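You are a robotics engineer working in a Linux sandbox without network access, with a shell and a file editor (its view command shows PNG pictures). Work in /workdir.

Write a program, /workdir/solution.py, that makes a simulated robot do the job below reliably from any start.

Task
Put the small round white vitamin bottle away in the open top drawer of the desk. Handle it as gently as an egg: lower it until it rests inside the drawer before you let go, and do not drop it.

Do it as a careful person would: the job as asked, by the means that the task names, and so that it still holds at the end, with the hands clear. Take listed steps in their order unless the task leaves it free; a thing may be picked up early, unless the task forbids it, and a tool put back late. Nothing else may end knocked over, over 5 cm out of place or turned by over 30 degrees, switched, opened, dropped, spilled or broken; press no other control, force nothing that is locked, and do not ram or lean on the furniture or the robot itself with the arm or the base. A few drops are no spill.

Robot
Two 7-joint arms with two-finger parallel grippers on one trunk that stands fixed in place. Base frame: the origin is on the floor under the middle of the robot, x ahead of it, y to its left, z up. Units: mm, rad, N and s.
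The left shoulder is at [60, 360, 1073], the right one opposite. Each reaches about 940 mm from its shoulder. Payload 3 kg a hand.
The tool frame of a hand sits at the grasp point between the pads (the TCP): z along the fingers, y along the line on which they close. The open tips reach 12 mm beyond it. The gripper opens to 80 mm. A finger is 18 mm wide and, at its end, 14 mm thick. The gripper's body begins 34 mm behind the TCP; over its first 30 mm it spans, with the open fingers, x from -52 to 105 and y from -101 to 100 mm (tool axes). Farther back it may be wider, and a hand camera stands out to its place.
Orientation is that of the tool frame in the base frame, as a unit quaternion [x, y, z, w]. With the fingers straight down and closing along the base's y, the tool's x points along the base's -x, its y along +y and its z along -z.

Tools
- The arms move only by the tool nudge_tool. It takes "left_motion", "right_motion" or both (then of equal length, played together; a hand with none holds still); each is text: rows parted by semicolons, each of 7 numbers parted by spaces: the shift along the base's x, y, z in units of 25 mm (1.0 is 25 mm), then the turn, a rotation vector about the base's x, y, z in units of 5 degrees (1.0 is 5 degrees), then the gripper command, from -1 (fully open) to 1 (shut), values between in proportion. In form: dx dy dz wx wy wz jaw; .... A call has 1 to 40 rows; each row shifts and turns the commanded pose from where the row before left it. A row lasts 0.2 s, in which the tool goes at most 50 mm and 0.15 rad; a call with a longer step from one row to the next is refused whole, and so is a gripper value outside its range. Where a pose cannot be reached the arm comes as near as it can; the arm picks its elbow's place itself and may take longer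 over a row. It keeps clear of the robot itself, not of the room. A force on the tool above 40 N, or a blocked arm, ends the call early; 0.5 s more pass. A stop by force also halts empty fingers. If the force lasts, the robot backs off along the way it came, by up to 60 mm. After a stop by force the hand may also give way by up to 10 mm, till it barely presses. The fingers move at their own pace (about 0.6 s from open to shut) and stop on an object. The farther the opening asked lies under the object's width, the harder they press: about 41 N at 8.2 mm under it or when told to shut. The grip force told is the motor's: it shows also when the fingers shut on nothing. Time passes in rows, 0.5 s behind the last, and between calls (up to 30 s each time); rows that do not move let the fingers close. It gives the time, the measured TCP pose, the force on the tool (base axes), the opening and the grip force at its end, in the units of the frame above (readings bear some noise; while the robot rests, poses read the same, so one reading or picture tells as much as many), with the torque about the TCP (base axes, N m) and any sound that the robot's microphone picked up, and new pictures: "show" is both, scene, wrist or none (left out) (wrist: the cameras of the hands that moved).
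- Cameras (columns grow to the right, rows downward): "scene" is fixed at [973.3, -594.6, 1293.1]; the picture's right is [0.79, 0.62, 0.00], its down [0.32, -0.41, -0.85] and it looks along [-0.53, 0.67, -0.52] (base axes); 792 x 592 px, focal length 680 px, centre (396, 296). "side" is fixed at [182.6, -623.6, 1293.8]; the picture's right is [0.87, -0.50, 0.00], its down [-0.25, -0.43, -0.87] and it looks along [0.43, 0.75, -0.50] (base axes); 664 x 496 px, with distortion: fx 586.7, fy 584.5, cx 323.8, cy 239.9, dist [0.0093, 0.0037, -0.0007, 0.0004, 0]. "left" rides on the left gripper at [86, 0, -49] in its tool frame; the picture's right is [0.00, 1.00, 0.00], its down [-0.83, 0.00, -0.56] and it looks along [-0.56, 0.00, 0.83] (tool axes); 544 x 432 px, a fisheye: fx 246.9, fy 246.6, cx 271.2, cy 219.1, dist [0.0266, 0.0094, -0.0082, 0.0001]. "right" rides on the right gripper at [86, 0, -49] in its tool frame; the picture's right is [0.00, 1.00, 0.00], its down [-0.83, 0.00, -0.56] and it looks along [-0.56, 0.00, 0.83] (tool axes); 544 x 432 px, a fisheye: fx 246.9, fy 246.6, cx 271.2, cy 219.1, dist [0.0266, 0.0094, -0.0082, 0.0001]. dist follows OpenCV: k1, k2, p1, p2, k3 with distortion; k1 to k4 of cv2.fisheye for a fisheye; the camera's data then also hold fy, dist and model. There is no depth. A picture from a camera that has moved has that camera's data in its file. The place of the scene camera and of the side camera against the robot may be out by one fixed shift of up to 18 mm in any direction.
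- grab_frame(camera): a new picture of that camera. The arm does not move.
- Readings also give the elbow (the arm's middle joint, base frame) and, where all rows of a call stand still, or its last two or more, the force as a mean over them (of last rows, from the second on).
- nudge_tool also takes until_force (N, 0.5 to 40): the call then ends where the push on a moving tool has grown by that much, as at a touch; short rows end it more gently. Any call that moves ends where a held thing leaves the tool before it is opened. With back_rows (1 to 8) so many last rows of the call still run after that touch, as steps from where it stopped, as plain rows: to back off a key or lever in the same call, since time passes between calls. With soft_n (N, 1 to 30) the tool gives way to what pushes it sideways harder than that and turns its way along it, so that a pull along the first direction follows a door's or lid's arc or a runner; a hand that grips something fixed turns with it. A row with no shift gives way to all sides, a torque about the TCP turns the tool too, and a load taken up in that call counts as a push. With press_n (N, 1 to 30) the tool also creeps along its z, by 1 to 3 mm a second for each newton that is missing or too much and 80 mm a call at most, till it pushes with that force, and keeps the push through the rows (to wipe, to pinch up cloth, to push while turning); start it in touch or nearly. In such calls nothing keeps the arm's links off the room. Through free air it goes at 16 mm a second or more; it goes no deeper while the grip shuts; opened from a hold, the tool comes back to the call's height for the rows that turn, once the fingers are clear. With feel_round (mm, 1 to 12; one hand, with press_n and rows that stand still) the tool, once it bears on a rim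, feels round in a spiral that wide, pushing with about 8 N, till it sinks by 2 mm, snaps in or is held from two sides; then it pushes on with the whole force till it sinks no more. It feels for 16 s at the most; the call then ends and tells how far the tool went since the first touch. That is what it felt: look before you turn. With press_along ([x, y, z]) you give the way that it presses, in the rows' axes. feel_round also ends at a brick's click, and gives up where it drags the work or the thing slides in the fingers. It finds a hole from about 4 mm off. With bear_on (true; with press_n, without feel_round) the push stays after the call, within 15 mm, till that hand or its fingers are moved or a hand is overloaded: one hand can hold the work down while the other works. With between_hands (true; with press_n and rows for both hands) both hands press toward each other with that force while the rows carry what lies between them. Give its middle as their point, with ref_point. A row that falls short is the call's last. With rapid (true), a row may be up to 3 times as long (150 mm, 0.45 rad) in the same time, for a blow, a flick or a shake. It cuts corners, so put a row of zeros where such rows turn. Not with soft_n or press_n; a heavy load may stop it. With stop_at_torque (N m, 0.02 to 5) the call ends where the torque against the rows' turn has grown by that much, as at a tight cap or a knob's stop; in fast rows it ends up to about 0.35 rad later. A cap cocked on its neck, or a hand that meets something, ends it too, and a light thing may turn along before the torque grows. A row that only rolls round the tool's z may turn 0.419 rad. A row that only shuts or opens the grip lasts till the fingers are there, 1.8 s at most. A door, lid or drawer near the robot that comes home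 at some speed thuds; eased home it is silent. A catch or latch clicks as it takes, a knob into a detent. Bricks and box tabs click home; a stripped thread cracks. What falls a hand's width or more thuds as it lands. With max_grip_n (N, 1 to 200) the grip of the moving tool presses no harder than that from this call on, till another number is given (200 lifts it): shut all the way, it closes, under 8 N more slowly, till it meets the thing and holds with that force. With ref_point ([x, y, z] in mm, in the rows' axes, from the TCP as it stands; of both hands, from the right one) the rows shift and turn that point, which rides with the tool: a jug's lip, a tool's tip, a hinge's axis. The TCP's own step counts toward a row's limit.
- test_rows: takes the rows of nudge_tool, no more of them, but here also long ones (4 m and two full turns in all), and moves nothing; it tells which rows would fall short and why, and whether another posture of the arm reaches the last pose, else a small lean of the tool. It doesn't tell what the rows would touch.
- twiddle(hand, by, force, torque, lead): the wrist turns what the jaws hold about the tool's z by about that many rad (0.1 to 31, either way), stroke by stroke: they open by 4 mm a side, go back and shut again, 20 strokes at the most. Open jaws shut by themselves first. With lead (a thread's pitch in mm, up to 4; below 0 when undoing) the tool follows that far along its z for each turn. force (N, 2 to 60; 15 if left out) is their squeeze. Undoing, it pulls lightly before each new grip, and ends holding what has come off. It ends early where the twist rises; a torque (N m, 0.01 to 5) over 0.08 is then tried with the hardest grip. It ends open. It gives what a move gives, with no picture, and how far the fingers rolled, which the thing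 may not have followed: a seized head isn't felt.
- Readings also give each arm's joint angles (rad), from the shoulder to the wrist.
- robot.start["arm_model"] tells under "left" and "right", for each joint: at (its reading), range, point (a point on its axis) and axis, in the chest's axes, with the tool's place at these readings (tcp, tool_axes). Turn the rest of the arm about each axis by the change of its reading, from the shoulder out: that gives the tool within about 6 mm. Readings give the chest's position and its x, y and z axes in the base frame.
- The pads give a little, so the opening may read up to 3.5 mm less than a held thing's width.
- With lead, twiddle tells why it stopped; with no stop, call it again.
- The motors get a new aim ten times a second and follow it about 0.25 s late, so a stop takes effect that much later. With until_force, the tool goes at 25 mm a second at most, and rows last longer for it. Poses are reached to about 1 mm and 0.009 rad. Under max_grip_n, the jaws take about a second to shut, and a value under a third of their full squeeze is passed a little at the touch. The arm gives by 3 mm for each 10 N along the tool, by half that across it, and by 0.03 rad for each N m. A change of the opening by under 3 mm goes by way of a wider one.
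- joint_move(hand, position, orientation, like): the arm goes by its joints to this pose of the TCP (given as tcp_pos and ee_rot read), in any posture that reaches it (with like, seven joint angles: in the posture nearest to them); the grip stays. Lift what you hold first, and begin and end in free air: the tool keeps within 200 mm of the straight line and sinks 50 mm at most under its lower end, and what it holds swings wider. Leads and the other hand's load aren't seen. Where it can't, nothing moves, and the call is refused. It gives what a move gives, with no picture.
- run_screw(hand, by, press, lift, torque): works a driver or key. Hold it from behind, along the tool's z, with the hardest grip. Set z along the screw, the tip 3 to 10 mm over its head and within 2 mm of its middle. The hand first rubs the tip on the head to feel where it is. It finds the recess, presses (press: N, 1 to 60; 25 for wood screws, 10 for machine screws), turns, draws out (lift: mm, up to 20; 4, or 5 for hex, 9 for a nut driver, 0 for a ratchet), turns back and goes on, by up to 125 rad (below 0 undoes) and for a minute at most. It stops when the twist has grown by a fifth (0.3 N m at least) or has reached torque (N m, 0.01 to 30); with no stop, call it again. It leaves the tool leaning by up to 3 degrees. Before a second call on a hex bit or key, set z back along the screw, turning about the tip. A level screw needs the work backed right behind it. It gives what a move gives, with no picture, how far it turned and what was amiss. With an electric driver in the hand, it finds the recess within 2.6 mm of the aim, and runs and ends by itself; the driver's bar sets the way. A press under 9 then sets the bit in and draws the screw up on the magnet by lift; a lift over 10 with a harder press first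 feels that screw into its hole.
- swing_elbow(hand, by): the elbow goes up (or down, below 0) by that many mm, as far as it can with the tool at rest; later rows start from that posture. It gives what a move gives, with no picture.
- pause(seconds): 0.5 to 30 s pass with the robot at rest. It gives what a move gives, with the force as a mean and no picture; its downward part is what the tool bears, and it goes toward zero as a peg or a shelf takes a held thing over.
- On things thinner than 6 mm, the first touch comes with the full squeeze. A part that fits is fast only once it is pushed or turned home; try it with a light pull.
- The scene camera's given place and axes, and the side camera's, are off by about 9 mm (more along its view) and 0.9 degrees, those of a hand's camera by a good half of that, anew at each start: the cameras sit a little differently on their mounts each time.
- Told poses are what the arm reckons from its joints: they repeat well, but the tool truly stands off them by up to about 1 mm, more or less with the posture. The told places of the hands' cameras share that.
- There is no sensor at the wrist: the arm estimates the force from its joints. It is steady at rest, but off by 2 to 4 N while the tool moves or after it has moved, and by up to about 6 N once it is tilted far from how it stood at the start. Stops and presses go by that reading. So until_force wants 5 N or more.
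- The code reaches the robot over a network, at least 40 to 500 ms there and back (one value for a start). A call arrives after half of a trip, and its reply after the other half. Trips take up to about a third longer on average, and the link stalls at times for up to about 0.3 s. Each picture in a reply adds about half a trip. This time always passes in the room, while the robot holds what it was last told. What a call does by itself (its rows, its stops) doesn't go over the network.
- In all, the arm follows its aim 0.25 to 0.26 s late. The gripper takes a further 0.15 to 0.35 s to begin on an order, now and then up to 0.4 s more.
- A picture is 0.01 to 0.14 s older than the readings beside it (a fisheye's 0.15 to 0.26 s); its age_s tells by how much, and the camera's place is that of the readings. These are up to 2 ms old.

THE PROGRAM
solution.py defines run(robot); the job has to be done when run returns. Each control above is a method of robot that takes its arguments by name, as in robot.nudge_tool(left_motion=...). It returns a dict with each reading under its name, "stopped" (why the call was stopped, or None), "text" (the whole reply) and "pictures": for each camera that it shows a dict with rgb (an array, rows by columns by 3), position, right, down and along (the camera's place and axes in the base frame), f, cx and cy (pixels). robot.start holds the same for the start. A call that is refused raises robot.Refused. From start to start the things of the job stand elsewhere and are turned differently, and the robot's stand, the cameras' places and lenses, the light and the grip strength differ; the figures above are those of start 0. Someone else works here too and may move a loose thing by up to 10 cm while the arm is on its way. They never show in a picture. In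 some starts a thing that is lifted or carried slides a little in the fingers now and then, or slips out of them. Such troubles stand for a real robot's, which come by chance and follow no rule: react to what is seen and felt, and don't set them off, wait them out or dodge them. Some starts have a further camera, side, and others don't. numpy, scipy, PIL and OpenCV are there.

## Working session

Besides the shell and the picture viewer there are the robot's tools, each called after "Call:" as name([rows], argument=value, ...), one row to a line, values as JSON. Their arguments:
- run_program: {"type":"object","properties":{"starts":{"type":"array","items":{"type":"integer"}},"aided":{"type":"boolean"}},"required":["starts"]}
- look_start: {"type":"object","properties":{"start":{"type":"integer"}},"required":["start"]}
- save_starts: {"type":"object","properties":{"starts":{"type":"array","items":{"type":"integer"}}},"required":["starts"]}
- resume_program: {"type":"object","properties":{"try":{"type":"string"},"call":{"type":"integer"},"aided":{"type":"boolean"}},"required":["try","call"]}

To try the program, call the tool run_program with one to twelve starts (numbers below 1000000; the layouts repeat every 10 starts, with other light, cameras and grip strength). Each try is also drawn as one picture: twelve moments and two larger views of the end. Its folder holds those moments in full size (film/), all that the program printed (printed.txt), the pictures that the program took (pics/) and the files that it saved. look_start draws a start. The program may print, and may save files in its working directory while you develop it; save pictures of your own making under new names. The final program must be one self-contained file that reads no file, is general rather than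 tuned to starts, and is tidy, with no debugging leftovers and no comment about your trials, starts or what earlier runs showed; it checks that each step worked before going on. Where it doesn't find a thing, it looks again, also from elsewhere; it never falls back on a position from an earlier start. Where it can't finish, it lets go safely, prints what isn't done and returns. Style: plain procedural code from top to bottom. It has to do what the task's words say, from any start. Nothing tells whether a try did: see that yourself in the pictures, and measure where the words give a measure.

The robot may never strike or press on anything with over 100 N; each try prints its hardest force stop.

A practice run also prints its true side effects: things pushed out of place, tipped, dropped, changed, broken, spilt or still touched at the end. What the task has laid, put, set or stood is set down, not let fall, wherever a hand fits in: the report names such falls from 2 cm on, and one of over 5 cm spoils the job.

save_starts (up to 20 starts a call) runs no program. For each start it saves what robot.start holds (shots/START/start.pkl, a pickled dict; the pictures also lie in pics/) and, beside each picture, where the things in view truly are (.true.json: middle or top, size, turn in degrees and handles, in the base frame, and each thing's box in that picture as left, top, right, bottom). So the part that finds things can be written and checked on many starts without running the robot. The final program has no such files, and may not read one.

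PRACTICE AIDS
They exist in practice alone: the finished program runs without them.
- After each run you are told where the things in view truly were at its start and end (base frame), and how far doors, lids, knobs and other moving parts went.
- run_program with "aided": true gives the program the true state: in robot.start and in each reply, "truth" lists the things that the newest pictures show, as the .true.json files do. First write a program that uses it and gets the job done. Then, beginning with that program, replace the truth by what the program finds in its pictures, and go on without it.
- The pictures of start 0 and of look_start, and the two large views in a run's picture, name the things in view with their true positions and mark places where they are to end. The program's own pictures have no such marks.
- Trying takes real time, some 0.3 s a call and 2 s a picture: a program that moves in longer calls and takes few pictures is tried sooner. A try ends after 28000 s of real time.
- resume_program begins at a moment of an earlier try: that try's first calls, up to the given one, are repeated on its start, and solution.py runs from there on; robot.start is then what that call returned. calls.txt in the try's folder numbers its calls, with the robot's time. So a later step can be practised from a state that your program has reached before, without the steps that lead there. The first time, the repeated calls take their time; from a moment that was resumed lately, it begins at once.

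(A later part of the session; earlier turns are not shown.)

Call:
run_program(starts=[710340,820451,930562,40673,150784,260895,370906,480017,590128,609239])

```text
start 710340: the program ran to its end; ended at 94 s after 38 calls; force stops 0; side effects: none; picture: runs/030_start710340/film.png
truly, at the start (base frame, mm): vitamin bottle middle [620.0, 141.0, 788.0], turned -164.0 degrees; top desk drawer top [711.0, -117.0, 567.0], turned -45.0 degrees; lid middle [620.0, 141.0, 830.0], turned -164.0 degrees; drinking straw middle [594.0, 508.0, 844.0], turned -47.0 degrees; plastic cup middle [611.0, 503.0, 820.0], turned -45.0 degrees; ballpoint pen middle [599.0, 410.0, 746.0], turned 14.0 degrees; spare keycap middle [649.0, 403.0, 745.0], turned -10.0 degrees; felt marker middle [584.0, 435.0, 746.0], turned -66.0 degrees; marker cap middle [633.0, 457.0, 747.0], turned -66.0 degrees; short pen middle [539.0, 476.0, 743.0], turned 73.0 degrees; earbud case lid middle [508.0, 499.0, 751.0], turned to -0.0 degrees (shut 0.0, open 105.0); laptop cable plug middle [856.0, 546.0, 918.0], turned -28.0 degrees; empty earbud case middle [508.0, 499.0, 744.0], turned -15.0 degrees; laptop control key middle [896.0, 531.0, 932.0], slid to -0.0 (shut 0.0, open 1.0)
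truly, at the end (base frame, mm): vitamin bottle middle [658.0, -174.0, 615.0], turned 55.0 degrees; top desk drawer top [711.0, -117.0, 567.0], turned -45.0 degrees; lid middle [658.0, -174.0, 657.0], turned 55.0 degrees; drinking straw middle [594.0, 508.0, 844.0], turned -47.0 degrees; top desk drawer middle [691.0, -137.0, 609.0], slid to 280.0 (shut 0.0, open 290.0); plastic cup middle [611.0, 503.0, 820.0], turned -45.0 degrees; earbud case lid middle [508.0, 499.0, 751.0], turned to -0.0 degrees (shut 0.0, open 105.0); empty earbud case middle [508.0, 499.0, 744.0], turned -15.0 degrees; short pen middle [539.0, 476.0, 743.0], turned 73.0 degrees; eraser middle [687.0, -150.0, 573.0], turned -46.0 degrees; usb stick middle [630.0, -198.0, 571.0], turned -50.0 degrees; felt marker middle [584.0, 435.0, 746.0], turned -66.0 degrees; highlighter middle [736.0, -92.0, 576.0], turned -42.0 degrees; memory stick middle [557.0, 550.0, 745.0], turned 155.0 degrees; ballpoint pen middle [599.0, 410.0, 746.0], turned 14.0 degrees; taped cardboard box middle [419.0, 733.0, 817.0], turned -45.0 degrees
truly, parts that move: earbud case lid turns from 0 (shut) to 105 (open) degrees: -0 at the start, -0 to -0 on the way, -0 at the end; laptop control key slides from 0 (shut) to 1 (open) mm: -0 at the start, -0 to -0 on the way, -0 at the end; top desk drawer slides from 0 (shut) to 290 (open) mm: 280 at the start, 280 to 280 on the way, 280 at the end; low c synth key slides from 0 (shut) to 6 (open) mm: -0 at the start, -0 to -0 on the way, -0 at the end; low d synth key slides from 0 (shut) to 6 (open) mm: -0 at the start, -0 to -0 on the way, -0 at the end; low e synth key slides from 0 (shut) to 6 (open) mm: -0 at the start, -0 to -0 on the way, -0 at the end; low f synth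 key slides from 0 (shut) to 6 (open) mm: -0 at the start, -0 to -0 on the way, -0 at the end; low g synth key slides from 0 (shut) to 6 (open) mm: -0 at the start, -0 to -0 on the way, -0 at the end
The bottle stands in the drawer.

start 820451: the program ran to its end; ended at 115 s after 58 calls; force stops 0; side effects: none; picture: runs/030_start820451/film.png
truly, at the start (base frame, mm): vitamin bottle middle [861.0, 85.0, 788.0], turned -58.0 degrees; top desk drawer top [570.0, -186.0, 567.0], turned -90.0 degrees; lid middle [861.0, 85.0, 830.0], turned -58.0 degrees; drinking straw middle [929.0, 339.0, 844.0], turned -92.0 degrees; ballpoint pen middle [864.0, 266.0, 746.0], turned -31.0 degrees; felt marker middle [870.0, 294.0, 746.0], turned -111.0 degrees; spare keycap middle [894.0, 226.0, 745.0], turned -55.0 degrees; plastic cup middle [938.0, 323.0, 820.0], turned -90.0 degrees; short pen middle [868.0, 355.0, 743.0], turned 28.0 degrees; top desk drawer middle [541.0, -186.0, 609.0], slid to 280.0 (shut 0.0, open 290.0); marker cap middle [921.0, 275.0, 747.0], turned -111.0 degrees; earbud case lid middle [862.0, 393.0, 751.0], turned to -0.0 degrees (shut 0.0, open 105.0)
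truly, at the end (base frame, mm): vitamin bottle middle [490.0, -185.0, 615.0], turned 141.0 degrees; top desk drawer top [570.0, -186.0, 567.0], turned -90.0 degrees; lid middle [490.0, -185.0, 657.0], turned 141.0 degrees; top desk drawer middle [541.0, -186.0, 609.0], slid to 280.0 (shut 0.0, open 290.0); eraser middle [530.0, -192.0, 573.0], turned -91.0 degrees; usb stick middle [455.0, -186.0, 571.0], turned -95.0 degrees; highlighter middle [605.0, -186.0, 576.0], turned -87.0 degrees; usb stick middle [680.0, -192.0, 571.0], turned -83.0 degrees
truly, parts that move: top desk drawer slides from 0 (shut) to 290 (open) mm: 280 at the start, 280 to 280 on the way, 280 at the end; earbud case lid turns from 0 (shut) to 105 (open) degrees: -0 at the start, -0 to -0 on the way, -0 at the end; low c synth key slides from 0 (shut) to 6 (open) mm: -0 at the start, -0 to -0 on the way, -0 at the end; low d synth key slides from 0 (shut) to 6 (open) mm: -0 at the start, -0 to -0 on the way, -0 at the end; low c sharp synth key slides from 0 (shut) to 6 (open) mm: -0 at the start, -0 to -0 on the way, -0 at the end; low e synth key slides from 0 (shut) to 6 (open) mm: -0 at the start, -0 to -0 on the way, -0 at the end; laptop control key slides from 0 (shut) to 1 (open) mm: -0 at the start, -0 to -0 on the way, -0 at the end; low d sharp synth key slides from 0 (shut) to 6 (open) mm: -0 at the start, -0 to -0 on the way, -0 at the end
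The bottle stands in the drawer.

start 930562: the program ran to its end; ended at 120 s after 51 calls; force stops 0; side effects: none; picture: runs/030_start930562/film.png
truly, at the start (base frame, mm): vitamin bottle middle [660.0, 171.0, 788.0], turned 55.0 degrees; top desk drawer top [711.0, -117.0, 567.0], turned -45.0 degrees; lid middle [660.0, 171.0, 830.0], turned 55.0 degrees; drinking straw middle [594.0, 508.0, 844.0], turned -47.0 degrees; plastic cup middle [611.0, 503.0, 820.0], turned -45.0 degrees; ballpoint pen middle [599.0, 410.0, 746.0], turned 14.0 degrees; spare keycap middle [649.0, 403.0, 745.0], turned -10.0 degrees; felt marker middle [584.0, 435.0, 746.0], turned -66.0 degrees; marker cap middle [633.0, 457.0, 747.0], turned -66.0 degrees; laptop cable plug middle [856.0, 546.0, 918.0], turned -28.0 degrees; short pen middle [539.0, 476.0, 743.0], turned 73.0 degrees; earbud case lid middle [508.0, 499.0, 751.0], turned to -0.0 degrees (shut 0.0, open 105.0); laptop control key middle [896.0, 531.0, 932.0], slid to -0.0 (shut 0.0, open 1.0); empty earbud case middle [508.0, 499.0, 744.0], turned -15.0 degrees; laptop function key middle [915.0, 521.0, 932.0], slid to -0.0 (shut 0.0, open 1.0)
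truly, at the end (base frame, mm): vitamin bottle middle [660.0, -178.0, 615.0], turned 33.0 degrees; top desk drawer top [711.0, -117.0, 567.0], turned -45.0 degrees; lid middle [660.0, -178.0, 657.0], turned 33.0 degrees; drinking straw middle [594.0, 508.0, 844.0], turned -47.0 degrees; top desk drawer middle [691.0, -137.0, 609.0], slid to 280.0 (shut 0.0, open 290.0); plastic cup middle [611.0, 503.0, 820.0], turned -45.0 degrees; earbud case lid middle [508.0, 499.0, 751.0], turned to -0.0 degrees (shut 0.0, open 105.0); empty earbud case middle [508.0, 499.0, 744.0], turned -15.0 degrees; short pen middle [539.0, 476.0, 743.0], turned 73.0 degrees; eraser middle [687.0, -150.0, 573.0], turned -46.0 degrees; usb stick middle [630.0, -198.0, 571.0], turned -50.0 degrees; felt marker middle [584.0, 435.0, 746.0], turned -66.0 degrees; highlighter middle [736.0, -92.0, 576.0], turned -42.0 degrees; memory stick middle [557.0, 550.0, 745.0], turned 155.0 degrees; ballpoint pen middle [599.0, 410.0, 746.0], turned 14.0 degrees; taped cardboard box middle [419.0, 733.0, 817.0], turned -45.0 degrees
truly, parts that move: earbud case lid turns from 0 (shut) to 105 (open) degrees: -0 at the start, -0 to -0 on the way, -0 at the end; laptop control key slides from 0 (shut) to 1 (open) mm: -0 at the start, -0 to -0 on the way, -0 at the end; laptop function key slides from 0 (shut) to 1 (open) mm: -0 at the start, -0 to -0 on the way, -0 at the end; top desk drawer slides from 0 (shut) to 290 (open) mm: 280 at the start, 280 to 280 on the way, 280 at the end; low c synth key slides from 0 (shut) to 6 (open) mm: -0 at the start, -0 to -0 on the way, -0 at the end; low d synth key slides from 0 (shut) to 6 (open) mm: -0 at the start, -0 to -0 on the way, -0 at the end; low e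 synth key slides from 0 (shut) to 6 (open) mm: -0 at the start, -0 to -0 on the way, -0 at the end; low c sharp synth key slides from 0 (shut) to 6 (open) mm: -0 at the start, -0 to -0 on the way, -0 at the end
The bottle stands in the drawer.

start 40673: the program ran to its end; ended at 85 s after 37 calls; force stops 0; side effects: none; picture: runs/030_start40673/film.png
truly, at the start (base frame, mm): vitamin bottle middle [825.0, 52.0, 788.0], turned 6.0 degrees; top desk drawer top [520.0, -236.0, 567.0], turned -90.0 degrees; top desk drawer middle [491.0, -236.0, 609.0], slid to 280.0 (shut 0.0, open 290.0)
truly, at the end (base frame, mm): vitamin bottle middle [441.0, -236.0, 615.0], turned 28.0 degrees; top desk drawer top [520.0, -236.0, 567.0], turned -90.0 degrees; lid middle [441.0, -236.0, 657.0], turned 28.0 degrees; top desk drawer middle [491.0, -236.0, 609.0], slid to 280.0 (shut 0.0, open 290.0); eraser middle [480.0, -242.0, 573.0], turned -91.0 degrees; usb stick middle [405.0, -236.0, 571.0], turned -95.0 degrees; highlighter middle [555.0, -236.0, 576.0], turned -87.0 degrees; usb stick middle [630.0, -242.0, 571.0], turned -83.0 degrees
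truly, parts that move: top desk drawer slides from 0 (shut) to 290 (open) mm: 280 at the start, 280 to 280 on the way, 280 at the end; laptop control key slides from 0 (shut) to 1 (open) mm: -0 at the start, -0 to -0 on the way, -0 at the end; low c synth key slides from 0 (shut) to 6 (open) mm: -0 at the start, -0 to -0 on the way, -0 at the end; laptop function key slides from 0 (shut) to 1 (open) mm: -0 at the start, -0 to -0 on the way, -0 at the end; earbud case lid turns from 0 (shut) to 105 (open) degrees: -0 at the start, -0 to -0 on the way, -0 at the end; low d synth key slides from 0 (shut) to 6 (open) mm: -0 at the start, -0 to -0 on the way, -0 at the end; low c sharp synth key slides from 0 (shut) to 6 (open) mm: -0 at the start, -0 to -0 on the way, -0 at the end; low e synth key slides from 0 (shut) to 6 (open) mm: -0 at the start, -0 to -0 on the way, -0 at the end
The bottle stands in the drawer.

start 150784: the program ran to its end; ended at 80 s after 37 calls; force stops 0; side effects: none; picture: runs/030_start150784/film.png
truly, at the start (base frame, mm): vitamin bottle middle [554.0, 317.0, 788.0], turned 155.0 degrees; top desk drawer top [711.0, -47.0, 567.0], turned -45.0 degrees; lid middle [554.0, 317.0, 830.0], turned 155.0 degrees; drinking straw middle [594.0, 578.0, 844.0], turned -47.0 degrees; plastic cup middle [612.0, 573.0, 820.0], turned -45.0 degrees; ballpoint pen middle [600.0, 481.0, 746.0], turned 14.0 degrees; felt marker middle [584.0, 505.0, 746.0], turned -66.0 degrees; spare keycap middle [649.0, 473.0, 745.0], turned -10.0 degrees; short pen middle [540.0, 546.0, 743.0], turned 73.0 degrees; earbud case lid middle [508.0, 569.0, 751.0], turned to -0.0 degrees (shut 0.0, open 105.0); marker cap middle [633.0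, 527.0, 747.0], turned -66.0 degrees; empty earbud case middle [508.0, 569.0, 744.0], turned -15.0 degrees; memory stick middle [557.0, 620.0, 745.0], turned 155.0 degrees
truly, at the end (base frame, mm): vitamin bottle middle [657.0, -103.0, 615.0], turned 25.0 degrees; top desk drawer top [711.0, -47.0, 567.0], turned -45.0 degrees; lid middle [657.0, -103.0, 657.0], turned 25.0 degrees; top desk drawer middle [691.0, -67.0, 609.0], slid to 280.0 (shut 0.0, open 290.0); eraser middle [687.0, -79.0, 573.0], turned -46.0 degrees; usb stick middle [630.0, -128.0, 571.0], turned -50.0 degrees; highlighter middle [736.0, -22.0, 576.0], turned -42.0 degrees; usb stick middle [793.0, 27.0, 571.0], turned -38.0 degrees
truly, parts that move: earbud case lid turns from 0 (shut) to 105 (open) degrees: -0 at the start, -0 to -0 on the way, -0 at the end; top desk drawer slides from 0 (shut) to 290 (open) mm: 280 at the start, 280 to 280 on the way, 280 at the end; low c synth key slides from 0 (shut) to 6 (open) mm: -0 at the start, -0 to -0 on the way, -0 at the end; low d synth key slides from 0 (shut) to 6 (open) mm: -0 at the start, -0 to -0 on the way, -0 at the end; low a synth key slides from 0 (shut) to 6 (open) mm: -0 at the start, -0 to -0 on the way, -0 at the end; low g synth key slides from 0 (shut) to 6 (open) mm: -0 at the start, -0 to -0 on the way, -0 at the end; middle d synth key slides from 0 (shut) to 6 (open) mm: -0 at the start, -0 to -0 on the way, -0 at the end; low b synth key slides from 0 (shut) to 6 (open) mm: -0 at the start, -0 to -0 on the way, -0 at the end
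The bottle stands in the drawer.

start 260895: the program ran to its end; ended at 88 s after 38 calls; force stops 0; side effects: none; picture: runs/030_start260895/film.png
truly, at the start (base frame, mm): vitamin bottle middle [646.0, 95.0, 788.0], turned -14.0 degrees; top desk drawer top [711.0, -117.0, 567.0], turned -45.0 degrees; lid middle [646.0, 95.0, 830.0], turned -14.0 degrees; drinking straw middle [594.0, 508.0, 844.0], turned -47.0 degrees; plastic cup middle [611.0, 503.0, 820.0], turned -45.0 degrees; ballpoint pen middle [599.0, 410.0, 746.0], turned 14.0 degrees; felt marker middle [584.0, 435.0, 746.0], turned -66.0 degrees; spare keycap middle [649.0, 403.0, 745.0], turned -10.0 degrees
truly, at the end (base frame, mm): vitamin bottle middle [662.0, -179.0, 615.0], turned -151.0 degrees; top desk drawer top [711.0, -117.0, 567.0], turned -45.0 degrees; lid middle [662.0, -179.0, 657.0], turned -151.0 degrees; drinking straw middle [594.0, 508.0, 844.0], turned -47.0 degrees; top desk drawer middle [691.0, -137.0, 609.0], slid to 280.0 (shut 0.0, open 290.0); plastic cup middle [611.0, 503.0, 820.0], turned -45.0 degrees; earbud case lid middle [508.0, 499.0, 751.0], turned to -0.0 degrees (shut 0.0, open 105.0); empty earbud case middle [508.0, 499.0, 744.0], turned -15.0 degrees; short pen middle [539.0, 476.0, 743.0], turned 73.0 degrees; eraser middle [687.0, -150.0, 573.0], turned -46.0 degrees; usb stick middle [630.0, -198.0, 571.0], turned -50.0 degrees; felt marker middle [584.0, 435.0, 746.0], turned -66.0 degrees; highlighter middle [736.0, -92.0, 576.0], turned -42.0 degrees; memory stick middle [557.0, 550.0, 745.0], turned 155.0 degrees; ballpoint pen middle [599.0, 410.0, 746.0], turned 14.0 degrees; taped cardboard box middle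 [419.0, 733.0, 817.0], turned -45.0 degrees
truly, parts that move: earbud case lid turns from 0 (shut) to 105 (open) degrees: -0 at the start, -0 to -0 on the way, -0 at the end; top desk drawer slides from 0 (shut) to 290 (open) mm: 280 at the start, 280 to 280 on the way, 280 at the end; low d synth key slides from 0 (shut) to 6 (open) mm: -0 at the start, -0 to -0 on the way, -0 at the end; low c synth key slides from 0 (shut) to 6 (open) mm: -0 at the start, -0 to -0 on the way, -0 at the end; low e synth key slides from 0 (shut) to 6 (open) mm: -0 at the start, -0 to -0 on the way, -0 at the end; low g synth key slides from 0 (shut) to 6 (open) mm: -0 at the start, -0 to -0 on the way, -0 at the end; low a synth key slides from 0 (shut) to 6 (open) mm: -0 at the start, -0 to -0 on the way, -0 at the end; low f synth key slides from 0 (shut) to 6 (open) mm: -0 at the start, -0 to -0 on the way, -0 at the end
The bottle stands in the drawer.

start 370906: the program ran to its end; ended at 78 s after 37 calls; force stops 0; side effects: none; picture: runs/030_start370906/film.png
truly, at the start (base frame, mm): vitamin bottle middle [706.0, 155.0, 788.0], turned -84.0 degrees; top desk drawer top [747.0, -82.0, 567.0], turned -45.0 degrees; lid middle [706.0, 155.0, 830.0], turned -84.0 degrees; drinking straw middle [630.0, 543.0, 844.0], turned -47.0 degrees; plastic cup middle [647.0, 538.0, 820.0], turned -45.0 degrees; ballpoint pen middle [635.0, 446.0, 746.0], turned 14.0 degrees; spare keycap middle [684.0, 438.0, 745.0], turned -10.0 degrees; felt marker middle [619.0, 470.0, 746.0], turned -66.0 degrees; marker cap middle [669.0, 492.0, 747.0], turned -66.0 degrees; short pen middle [575.0, 511.0, 743.0], turned 73.0 degrees; earbud case lid middle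 [544.0, 534.0, 751.0], turned to -0.0 degrees (shut 0.0, open 105.0); empty earbud case middle [544.0, 534.0, 744.0], turned -15.0 degrees; laptop cable plug middle [891.0, 581.0, 918.0], turned -28.0 degrees; laptop control key middle [932.0, 567.0, 932.0], slid to -0.0 (shut 0.0, open 1.0); memory stick middle [592.0, 585.0, 745.0], turned 155.0 degrees; laptop function key middle [950.0, 557.0, 932.0], slid to -0.0 (shut 0.0, open 1.0)
truly, at the end (base frame, mm): vitamin bottle middle [693.0, -141.0, 615.0], turned -79.0 degrees; top desk drawer top [747.0, -82.0, 567.0], turned -45.0 degrees; lid middle [693.0, -141.0, 657.0], turned -79.0 degrees; top desk drawer middle [726.0, -102.0, 609.0], slid to 280.0 (shut 0.0, open 290.0); drinking straw middle [630.0, 543.0, 844.0], turned -47.0 degrees; plastic cup middle [647.0, 538.0, 820.0], turned -45.0 degrees; eraser middle [723.0, -114.0, 573.0], turned -46.0 degrees; earbud case lid middle [544.0, 534.0, 751.0], turned to -0.0 degrees (shut 0.0, open 105.0); usb stick middle [665.0, -163.0, 571.0], turned -50.0 degrees; empty earbud case middle [544.0, 534.0, 744.0], turned -15.0 degrees; highlighter middle [771.0, -57.0, 576.0], turned -42.0 degrees; short pen middle [575.0, 511.0, 743.0], turned 73.0 degrees; felt marker middle [619.0, 470.0, 746.0], turned -66.0 degrees; ballpoint pen middle [635.0, 446.0, 746.0], turned 14.0 degrees; memory stick middle [592.0, 585.0, 745.0], turned 155.0 degrees; usb stick middle [829.0, -8.0, 571.0], turned -38.0 degrees
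truly, parts that move: earbud case lid turns from 0 (shut) to 105 (open) degrees: -0 at the start, -0 to -0 on the way, -0 at the end; laptop control key slides from 0 (shut) to 1 (open) mm: -0 at the start, -0 to -0 on the way, -0 at the end; laptop function key slides from 0 (shut) to 1 (open) mm: -0 at the start, -0 to -0 on the way, -0 at the end; top desk drawer slides from 0 (shut) to 290 (open) mm: 280 at the start, 280 to 280 on the way, 280 at the end; low d synth key slides from 0 (shut) to 6 (open) mm: -0 at the start, -0 to -0 on the way, -0 at the end; low c synth key slides from 0 (shut) to 6 (open) mm: -0 at the start, -0 to -0 on the way, -0 at the end; low e synth key slides from 0 (shut) to 6 (open) mm: -0 at the start, -0 to -0 on the way, -0 at the end; low f synth key slides from 0 (shut) to 6 (open) mm: -0 at the start, -0 to -0 on the way, -0 at the end
The bottle stands in the drawer.

start 480017: the program ran to its end; ended at 83 s after 37 calls; force stops 0; side effects: none; picture: runs/030_start480017/film.png
truly, at the start (base frame, mm): vitamin bottle middle [541.0, 275.0, 788.0], turned -112.0 degrees; top desk drawer top [676.0, -82.0, 567.0], turned -45.0 degrees; lid middle [541.0, 275.0, 830.0], turned -112.0 degrees; drinking straw middle [559.0, 543.0, 844.0], turned -47.0 degrees; ballpoint pen middle [564.0, 446.0, 746.0], turned 14.0 degrees; plastic cup middle [576.0, 538.0, 820.0], turned -45.0 degrees; spare keycap middle [614.0, 438.0, 745.0], turned -10.0 degrees; felt marker middle [548.0, 470.0, 746.0], turned -66.0 degrees; marker cap middle [598.0, 492.0, 747.0], turned -66.0 degrees; short pen middle [504.0, 511.0, 743.0], turned 73.0 degrees; earbud case lid middle [473.0, 534.0, 751.0], turned to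 -0.0 degrees (shut 0.0, open 105.0); empty earbud case middle [473.0, 534.0, 744.0], turned -15.0 degrees; memory stick middle [521.0, 585.0, 745.0], turned 155.0 degrees; laptop cable plug middle [820.0, 581.0, 918.0], turned -28.0 degrees; low c synth key middle [885.0, 360.0, 777.0], slid to -0.0 (shut 0.0, open 6.0); mobile phone middle [659.0, 614.0, 744.0], turned -42.0 degrees
truly, at the end (base frame, mm): vitamin bottle middle [627.0, -144.0, 615.0], turned 122.0 degrees; top desk drawer top [676.0, -82.0, 567.0], turned -45.0 degrees; lid middle [627.0, -144.0, 657.0], turned 122.0 degrees; top desk drawer middle [656.0, -102.0, 609.0], slid to 280.0 (shut 0.0, open 290.0); eraser middle [652.0, -114.0, 573.0], turned -46.0 degrees; usb stick middle [595.0, -163.0, 571.0], turned -50.0 degrees; highlighter middle [701.0, -57.0, 576.0], turned -42.0 degrees; usb stick middle [758.0, -8.0, 571.0], turned -38.0 degrees
truly, parts that move: earbud case lid turns from 0 (shut) to 105 (open) degrees: -0 at the start, -0 to -0 on the way, -0 at the end; low c synth key slides from 0 (shut) to 6 (open) mm: -0 at the start, -0 to -0 on the way, -0 at the end; top desk drawer slides from 0 (shut) to 290 (open) mm: 280 at the start, 280 to 280 on the way, 280 at the end; low d synth key slides from 0 (shut) to 6 (open) mm: -0 at the start, -0 to -0 on the way, -0 at the end; low a synth key slides from 0 (shut) to 6 (open) mm: -0 at the start, -0 to -0 on the way, -0 at the end; low g synth key slides from 0 (shut) to 6 (open) mm: -0 at the start, -0 to -0 on the way, -0 at the end; low b synth key slides from 0 (shut) to 6 (open) mm: -0 at the start, -0 to -0 on the way, -0 at the end; middle c synth key slides from 0 (shut) to 6 (open) mm: -0 at the start, -0 to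 -0 on the way, -0 at the end
The bottle stands in the drawer.

start 590128: the program ran to its end; ended at 160 s after 69 calls; force stops 0; side effects: none; picture: runs/030_start590128/film.png
truly, at the start (base frame, mm): vitamin bottle middle [571.0, 342.0, 788.0], turned 105.0 degrees; top desk drawer top [782.0, -47.0, 567.0], turned -45.0 degrees; lid middle [571.0, 342.0, 830.0], turned 105.0 degrees; drinking straw middle [665.0, 578.0, 844.0], turned -47.0 degrees
truly, at the end (base frame, mm): vitamin bottle middle [732.0, -109.0, 615.0], turned 84.0 degrees; top desk drawer top [782.0, -47.0, 567.0], turned -45.0 degrees; lid middle [732.0, -109.0, 657.0], turned 84.0 degrees; top desk drawer middle [762.0, -67.0, 609.0], slid to 280.0 (shut 0.0, open 290.0); eraser middle [758.0, -79.0, 573.0], turned -46.0 degrees; usb stick middle [701.0, -128.0, 571.0], turned -50.0 degrees; drinking straw middle [665.0, 578.0, 844.0], turned -47.0 degrees; highlighter middle [807.0, -22.0, 576.0], turned -42.0 degrees; earbud case lid middle [579.0, 569.0, 751.0], turned to -0.0 degrees (shut 0.0, open 105.0); empty earbud case middle [579.0, 569.0, 744.0], turned -15.0 degrees; plastic cup middle [682.0, 573.0, 820.0], turned -45.0 degrees; short pen middle [610.0, 546.0, 743.0], turned 73.0 degrees; usb stick middle [864.0, 27.0, 571.0], turned -38.0 degrees; felt marker middle [654.0, 505.0, 746.0], turned -66.0 degrees; ballpoint pen middle [670.0, 481.0, 746.0], turned 14.0 degrees
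truly, parts that move: top desk drawer slides from 0 (shut) to 290 (open) mm: 280 at the start, 280 to 280 on the way, 280 at the end; earbud case lid turns from 0 (shut) to 105 (open) degrees: -0 at the start, -0 to -0 on the way, -0 at the end; low c synth key slides from 0 (shut) to 6 (open) mm: -0 at the start, -0 to -0 on the way, -0 at the end; low d synth key slides from 0 (shut) to 6 (open) mm: -0 at the start, -0 to -0 on the way, -0 at the end; low a synth key slides from 0 (shut) to 6 (open) mm: -0 at the start, -0 to -0 on the way, -0 at the end; low g synth key slides from 0 (shut) to 6 (open) mm: -0 at the start, -0 to -0 on the way, -0 at the end; middle d synth key slides from 0 (shut) to 6 (open) mm: -0 at the start, -0 to -0 on the way, -0 at the end; low b synth key slides from 0 (shut) to 6 (open) mm: -0 at the start, -0 to -0 on the way, -0 at the end
The bottle stands in the drawer.

start 609239: the program ran to its end; ended at 80 s after 37 calls; force stops 0; side effects: none; picture: runs/030_start609239/film.png
truly, at the start (base frame, mm): vitamin bottle middle [848.0, 334.0, 788.0], turned 53.0 degrees; top desk drawer top [747.0, -11.0, 567.0], turned -45.0 degrees; lid middle [848.0, 334.0, 830.0], turned 53.0 degrees; ballpoint pen middle [635.0, 516.0, 746.0], turned 14.0 degrees; spare keycap middle [684.0, 509.0, 745.0], turned -10.0 degrees; drinking straw middle [630.0, 614.0, 844.0], turned -47.0 degrees; felt marker middle [619.0, 541.0, 746.0], turned -66.0 degrees; plastic cup middle [647.0, 609.0, 820.0], turned -45.0 degrees; marker cap middle [669.0, 563.0, 747.0], turned -66.0 degrees; short pen middle [575.0, 582.0, 743.0], turned 73.0 degrees; earbud case lid middle [544.0, 605.0, 751.0], turned to -0.0 degrees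 (shut 0.0, open 105.0); empty earbud case middle [544.0, 605.0, 744.0], turned -15.0 degrees
truly, at the end (base frame, mm): vitamin bottle middle [692.0, -66.0, 615.0], turned 53.0 degrees; top desk drawer top [747.0, -11.0, 567.0], turned -45.0 degrees; lid middle [692.0, -66.0, 657.0], turned 53.0 degrees; top desk drawer middle [726.0, -31.0, 609.0], slid to 280.0 (shut 0.0, open 290.0); eraser middle [723.0, -44.0, 573.0], turned -46.0 degrees; usb stick middle [665.0, -92.0, 571.0], turned -50.0 degrees; highlighter middle [771.0, 14.0, 576.0], turned -42.0 degrees; usb stick middle [829.0, 63.0, 571.0], turned -38.0 degrees
truly, parts that move: earbud case lid turns from 0 (shut) to 105 (open) degrees: -0 at the start, -0 to -0 on the way, -0 at the end; top desk drawer slides from 0 (shut) to 290 (open) mm: 280 at the start, 280 to 280 on the way, 280 at the end; low c synth key slides from 0 (shut) to 6 (open) mm: -0 at the start, -0 to -0 on the way, -0 at the end; low d synth key slides from 0 (shut) to 6 (open) mm: -0 at the start, -0 to -0 on the way, -0 at the end; low e synth key slides from 0 (shut) to 6 (open) mm: -0 at the start, -0 to -0 on the way, -0 at the end; low c sharp synth key slides from 0 (shut) to 6 (open) mm: -0 at the start, -0 to -0 on the way, -0 at the end; low f synth key slides from 0 (shut) to 6 (open) mm: -0 at the start, -0 to -0 on the way, -0 at the end; low d sharp synth key slides from 0 (shut) to 6 (open) mm: -0 at the start, -0 to -0 on the way, -0 at the end
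The bottle stands in the drawer.
```

View /workdir/runs/030_start609239/film.png

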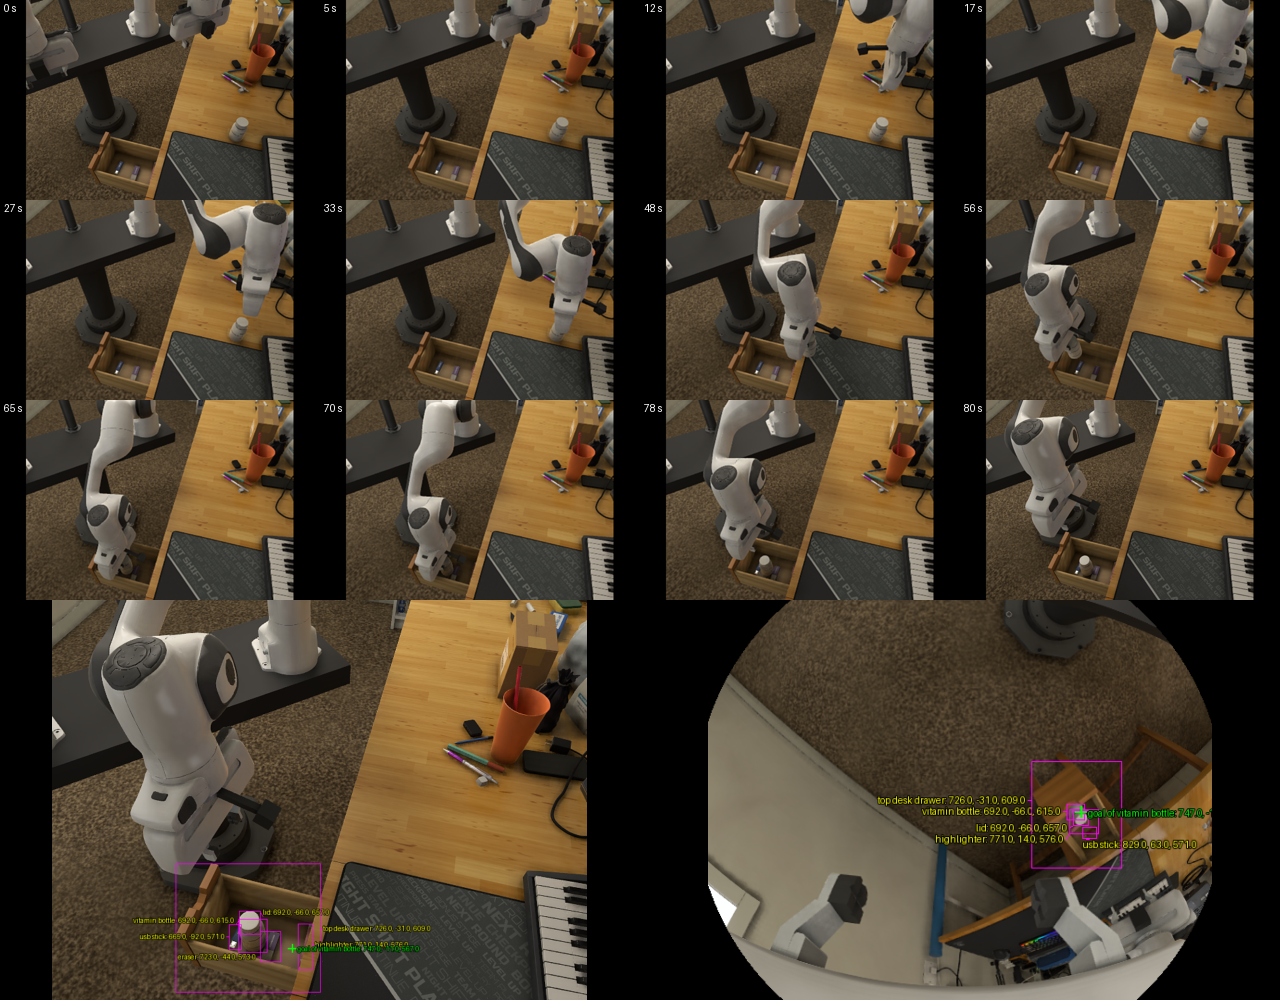

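```bash
cd /workdir && md5sum solution.py runs/030_start609239/solution.py && cat runs/030_*/printed.txt | sort | uniq -c; for s in 710340 820451 930562 40673 150784 260895 370906 480017 590128 609239; do ls -d runs/*_start$s shots/$s 2>/dev/null | wc -l; done | tr '\n' ' '
```

```text
683ef2b1d10371559511e9ca337843e7  solution.py
683ef2b1d10371559511e9ca337843e7  runs/030_start609239/solution.py
     10 The bottle stands in the drawer.
1 1 1 1 1 1 1 1 1 1 
```

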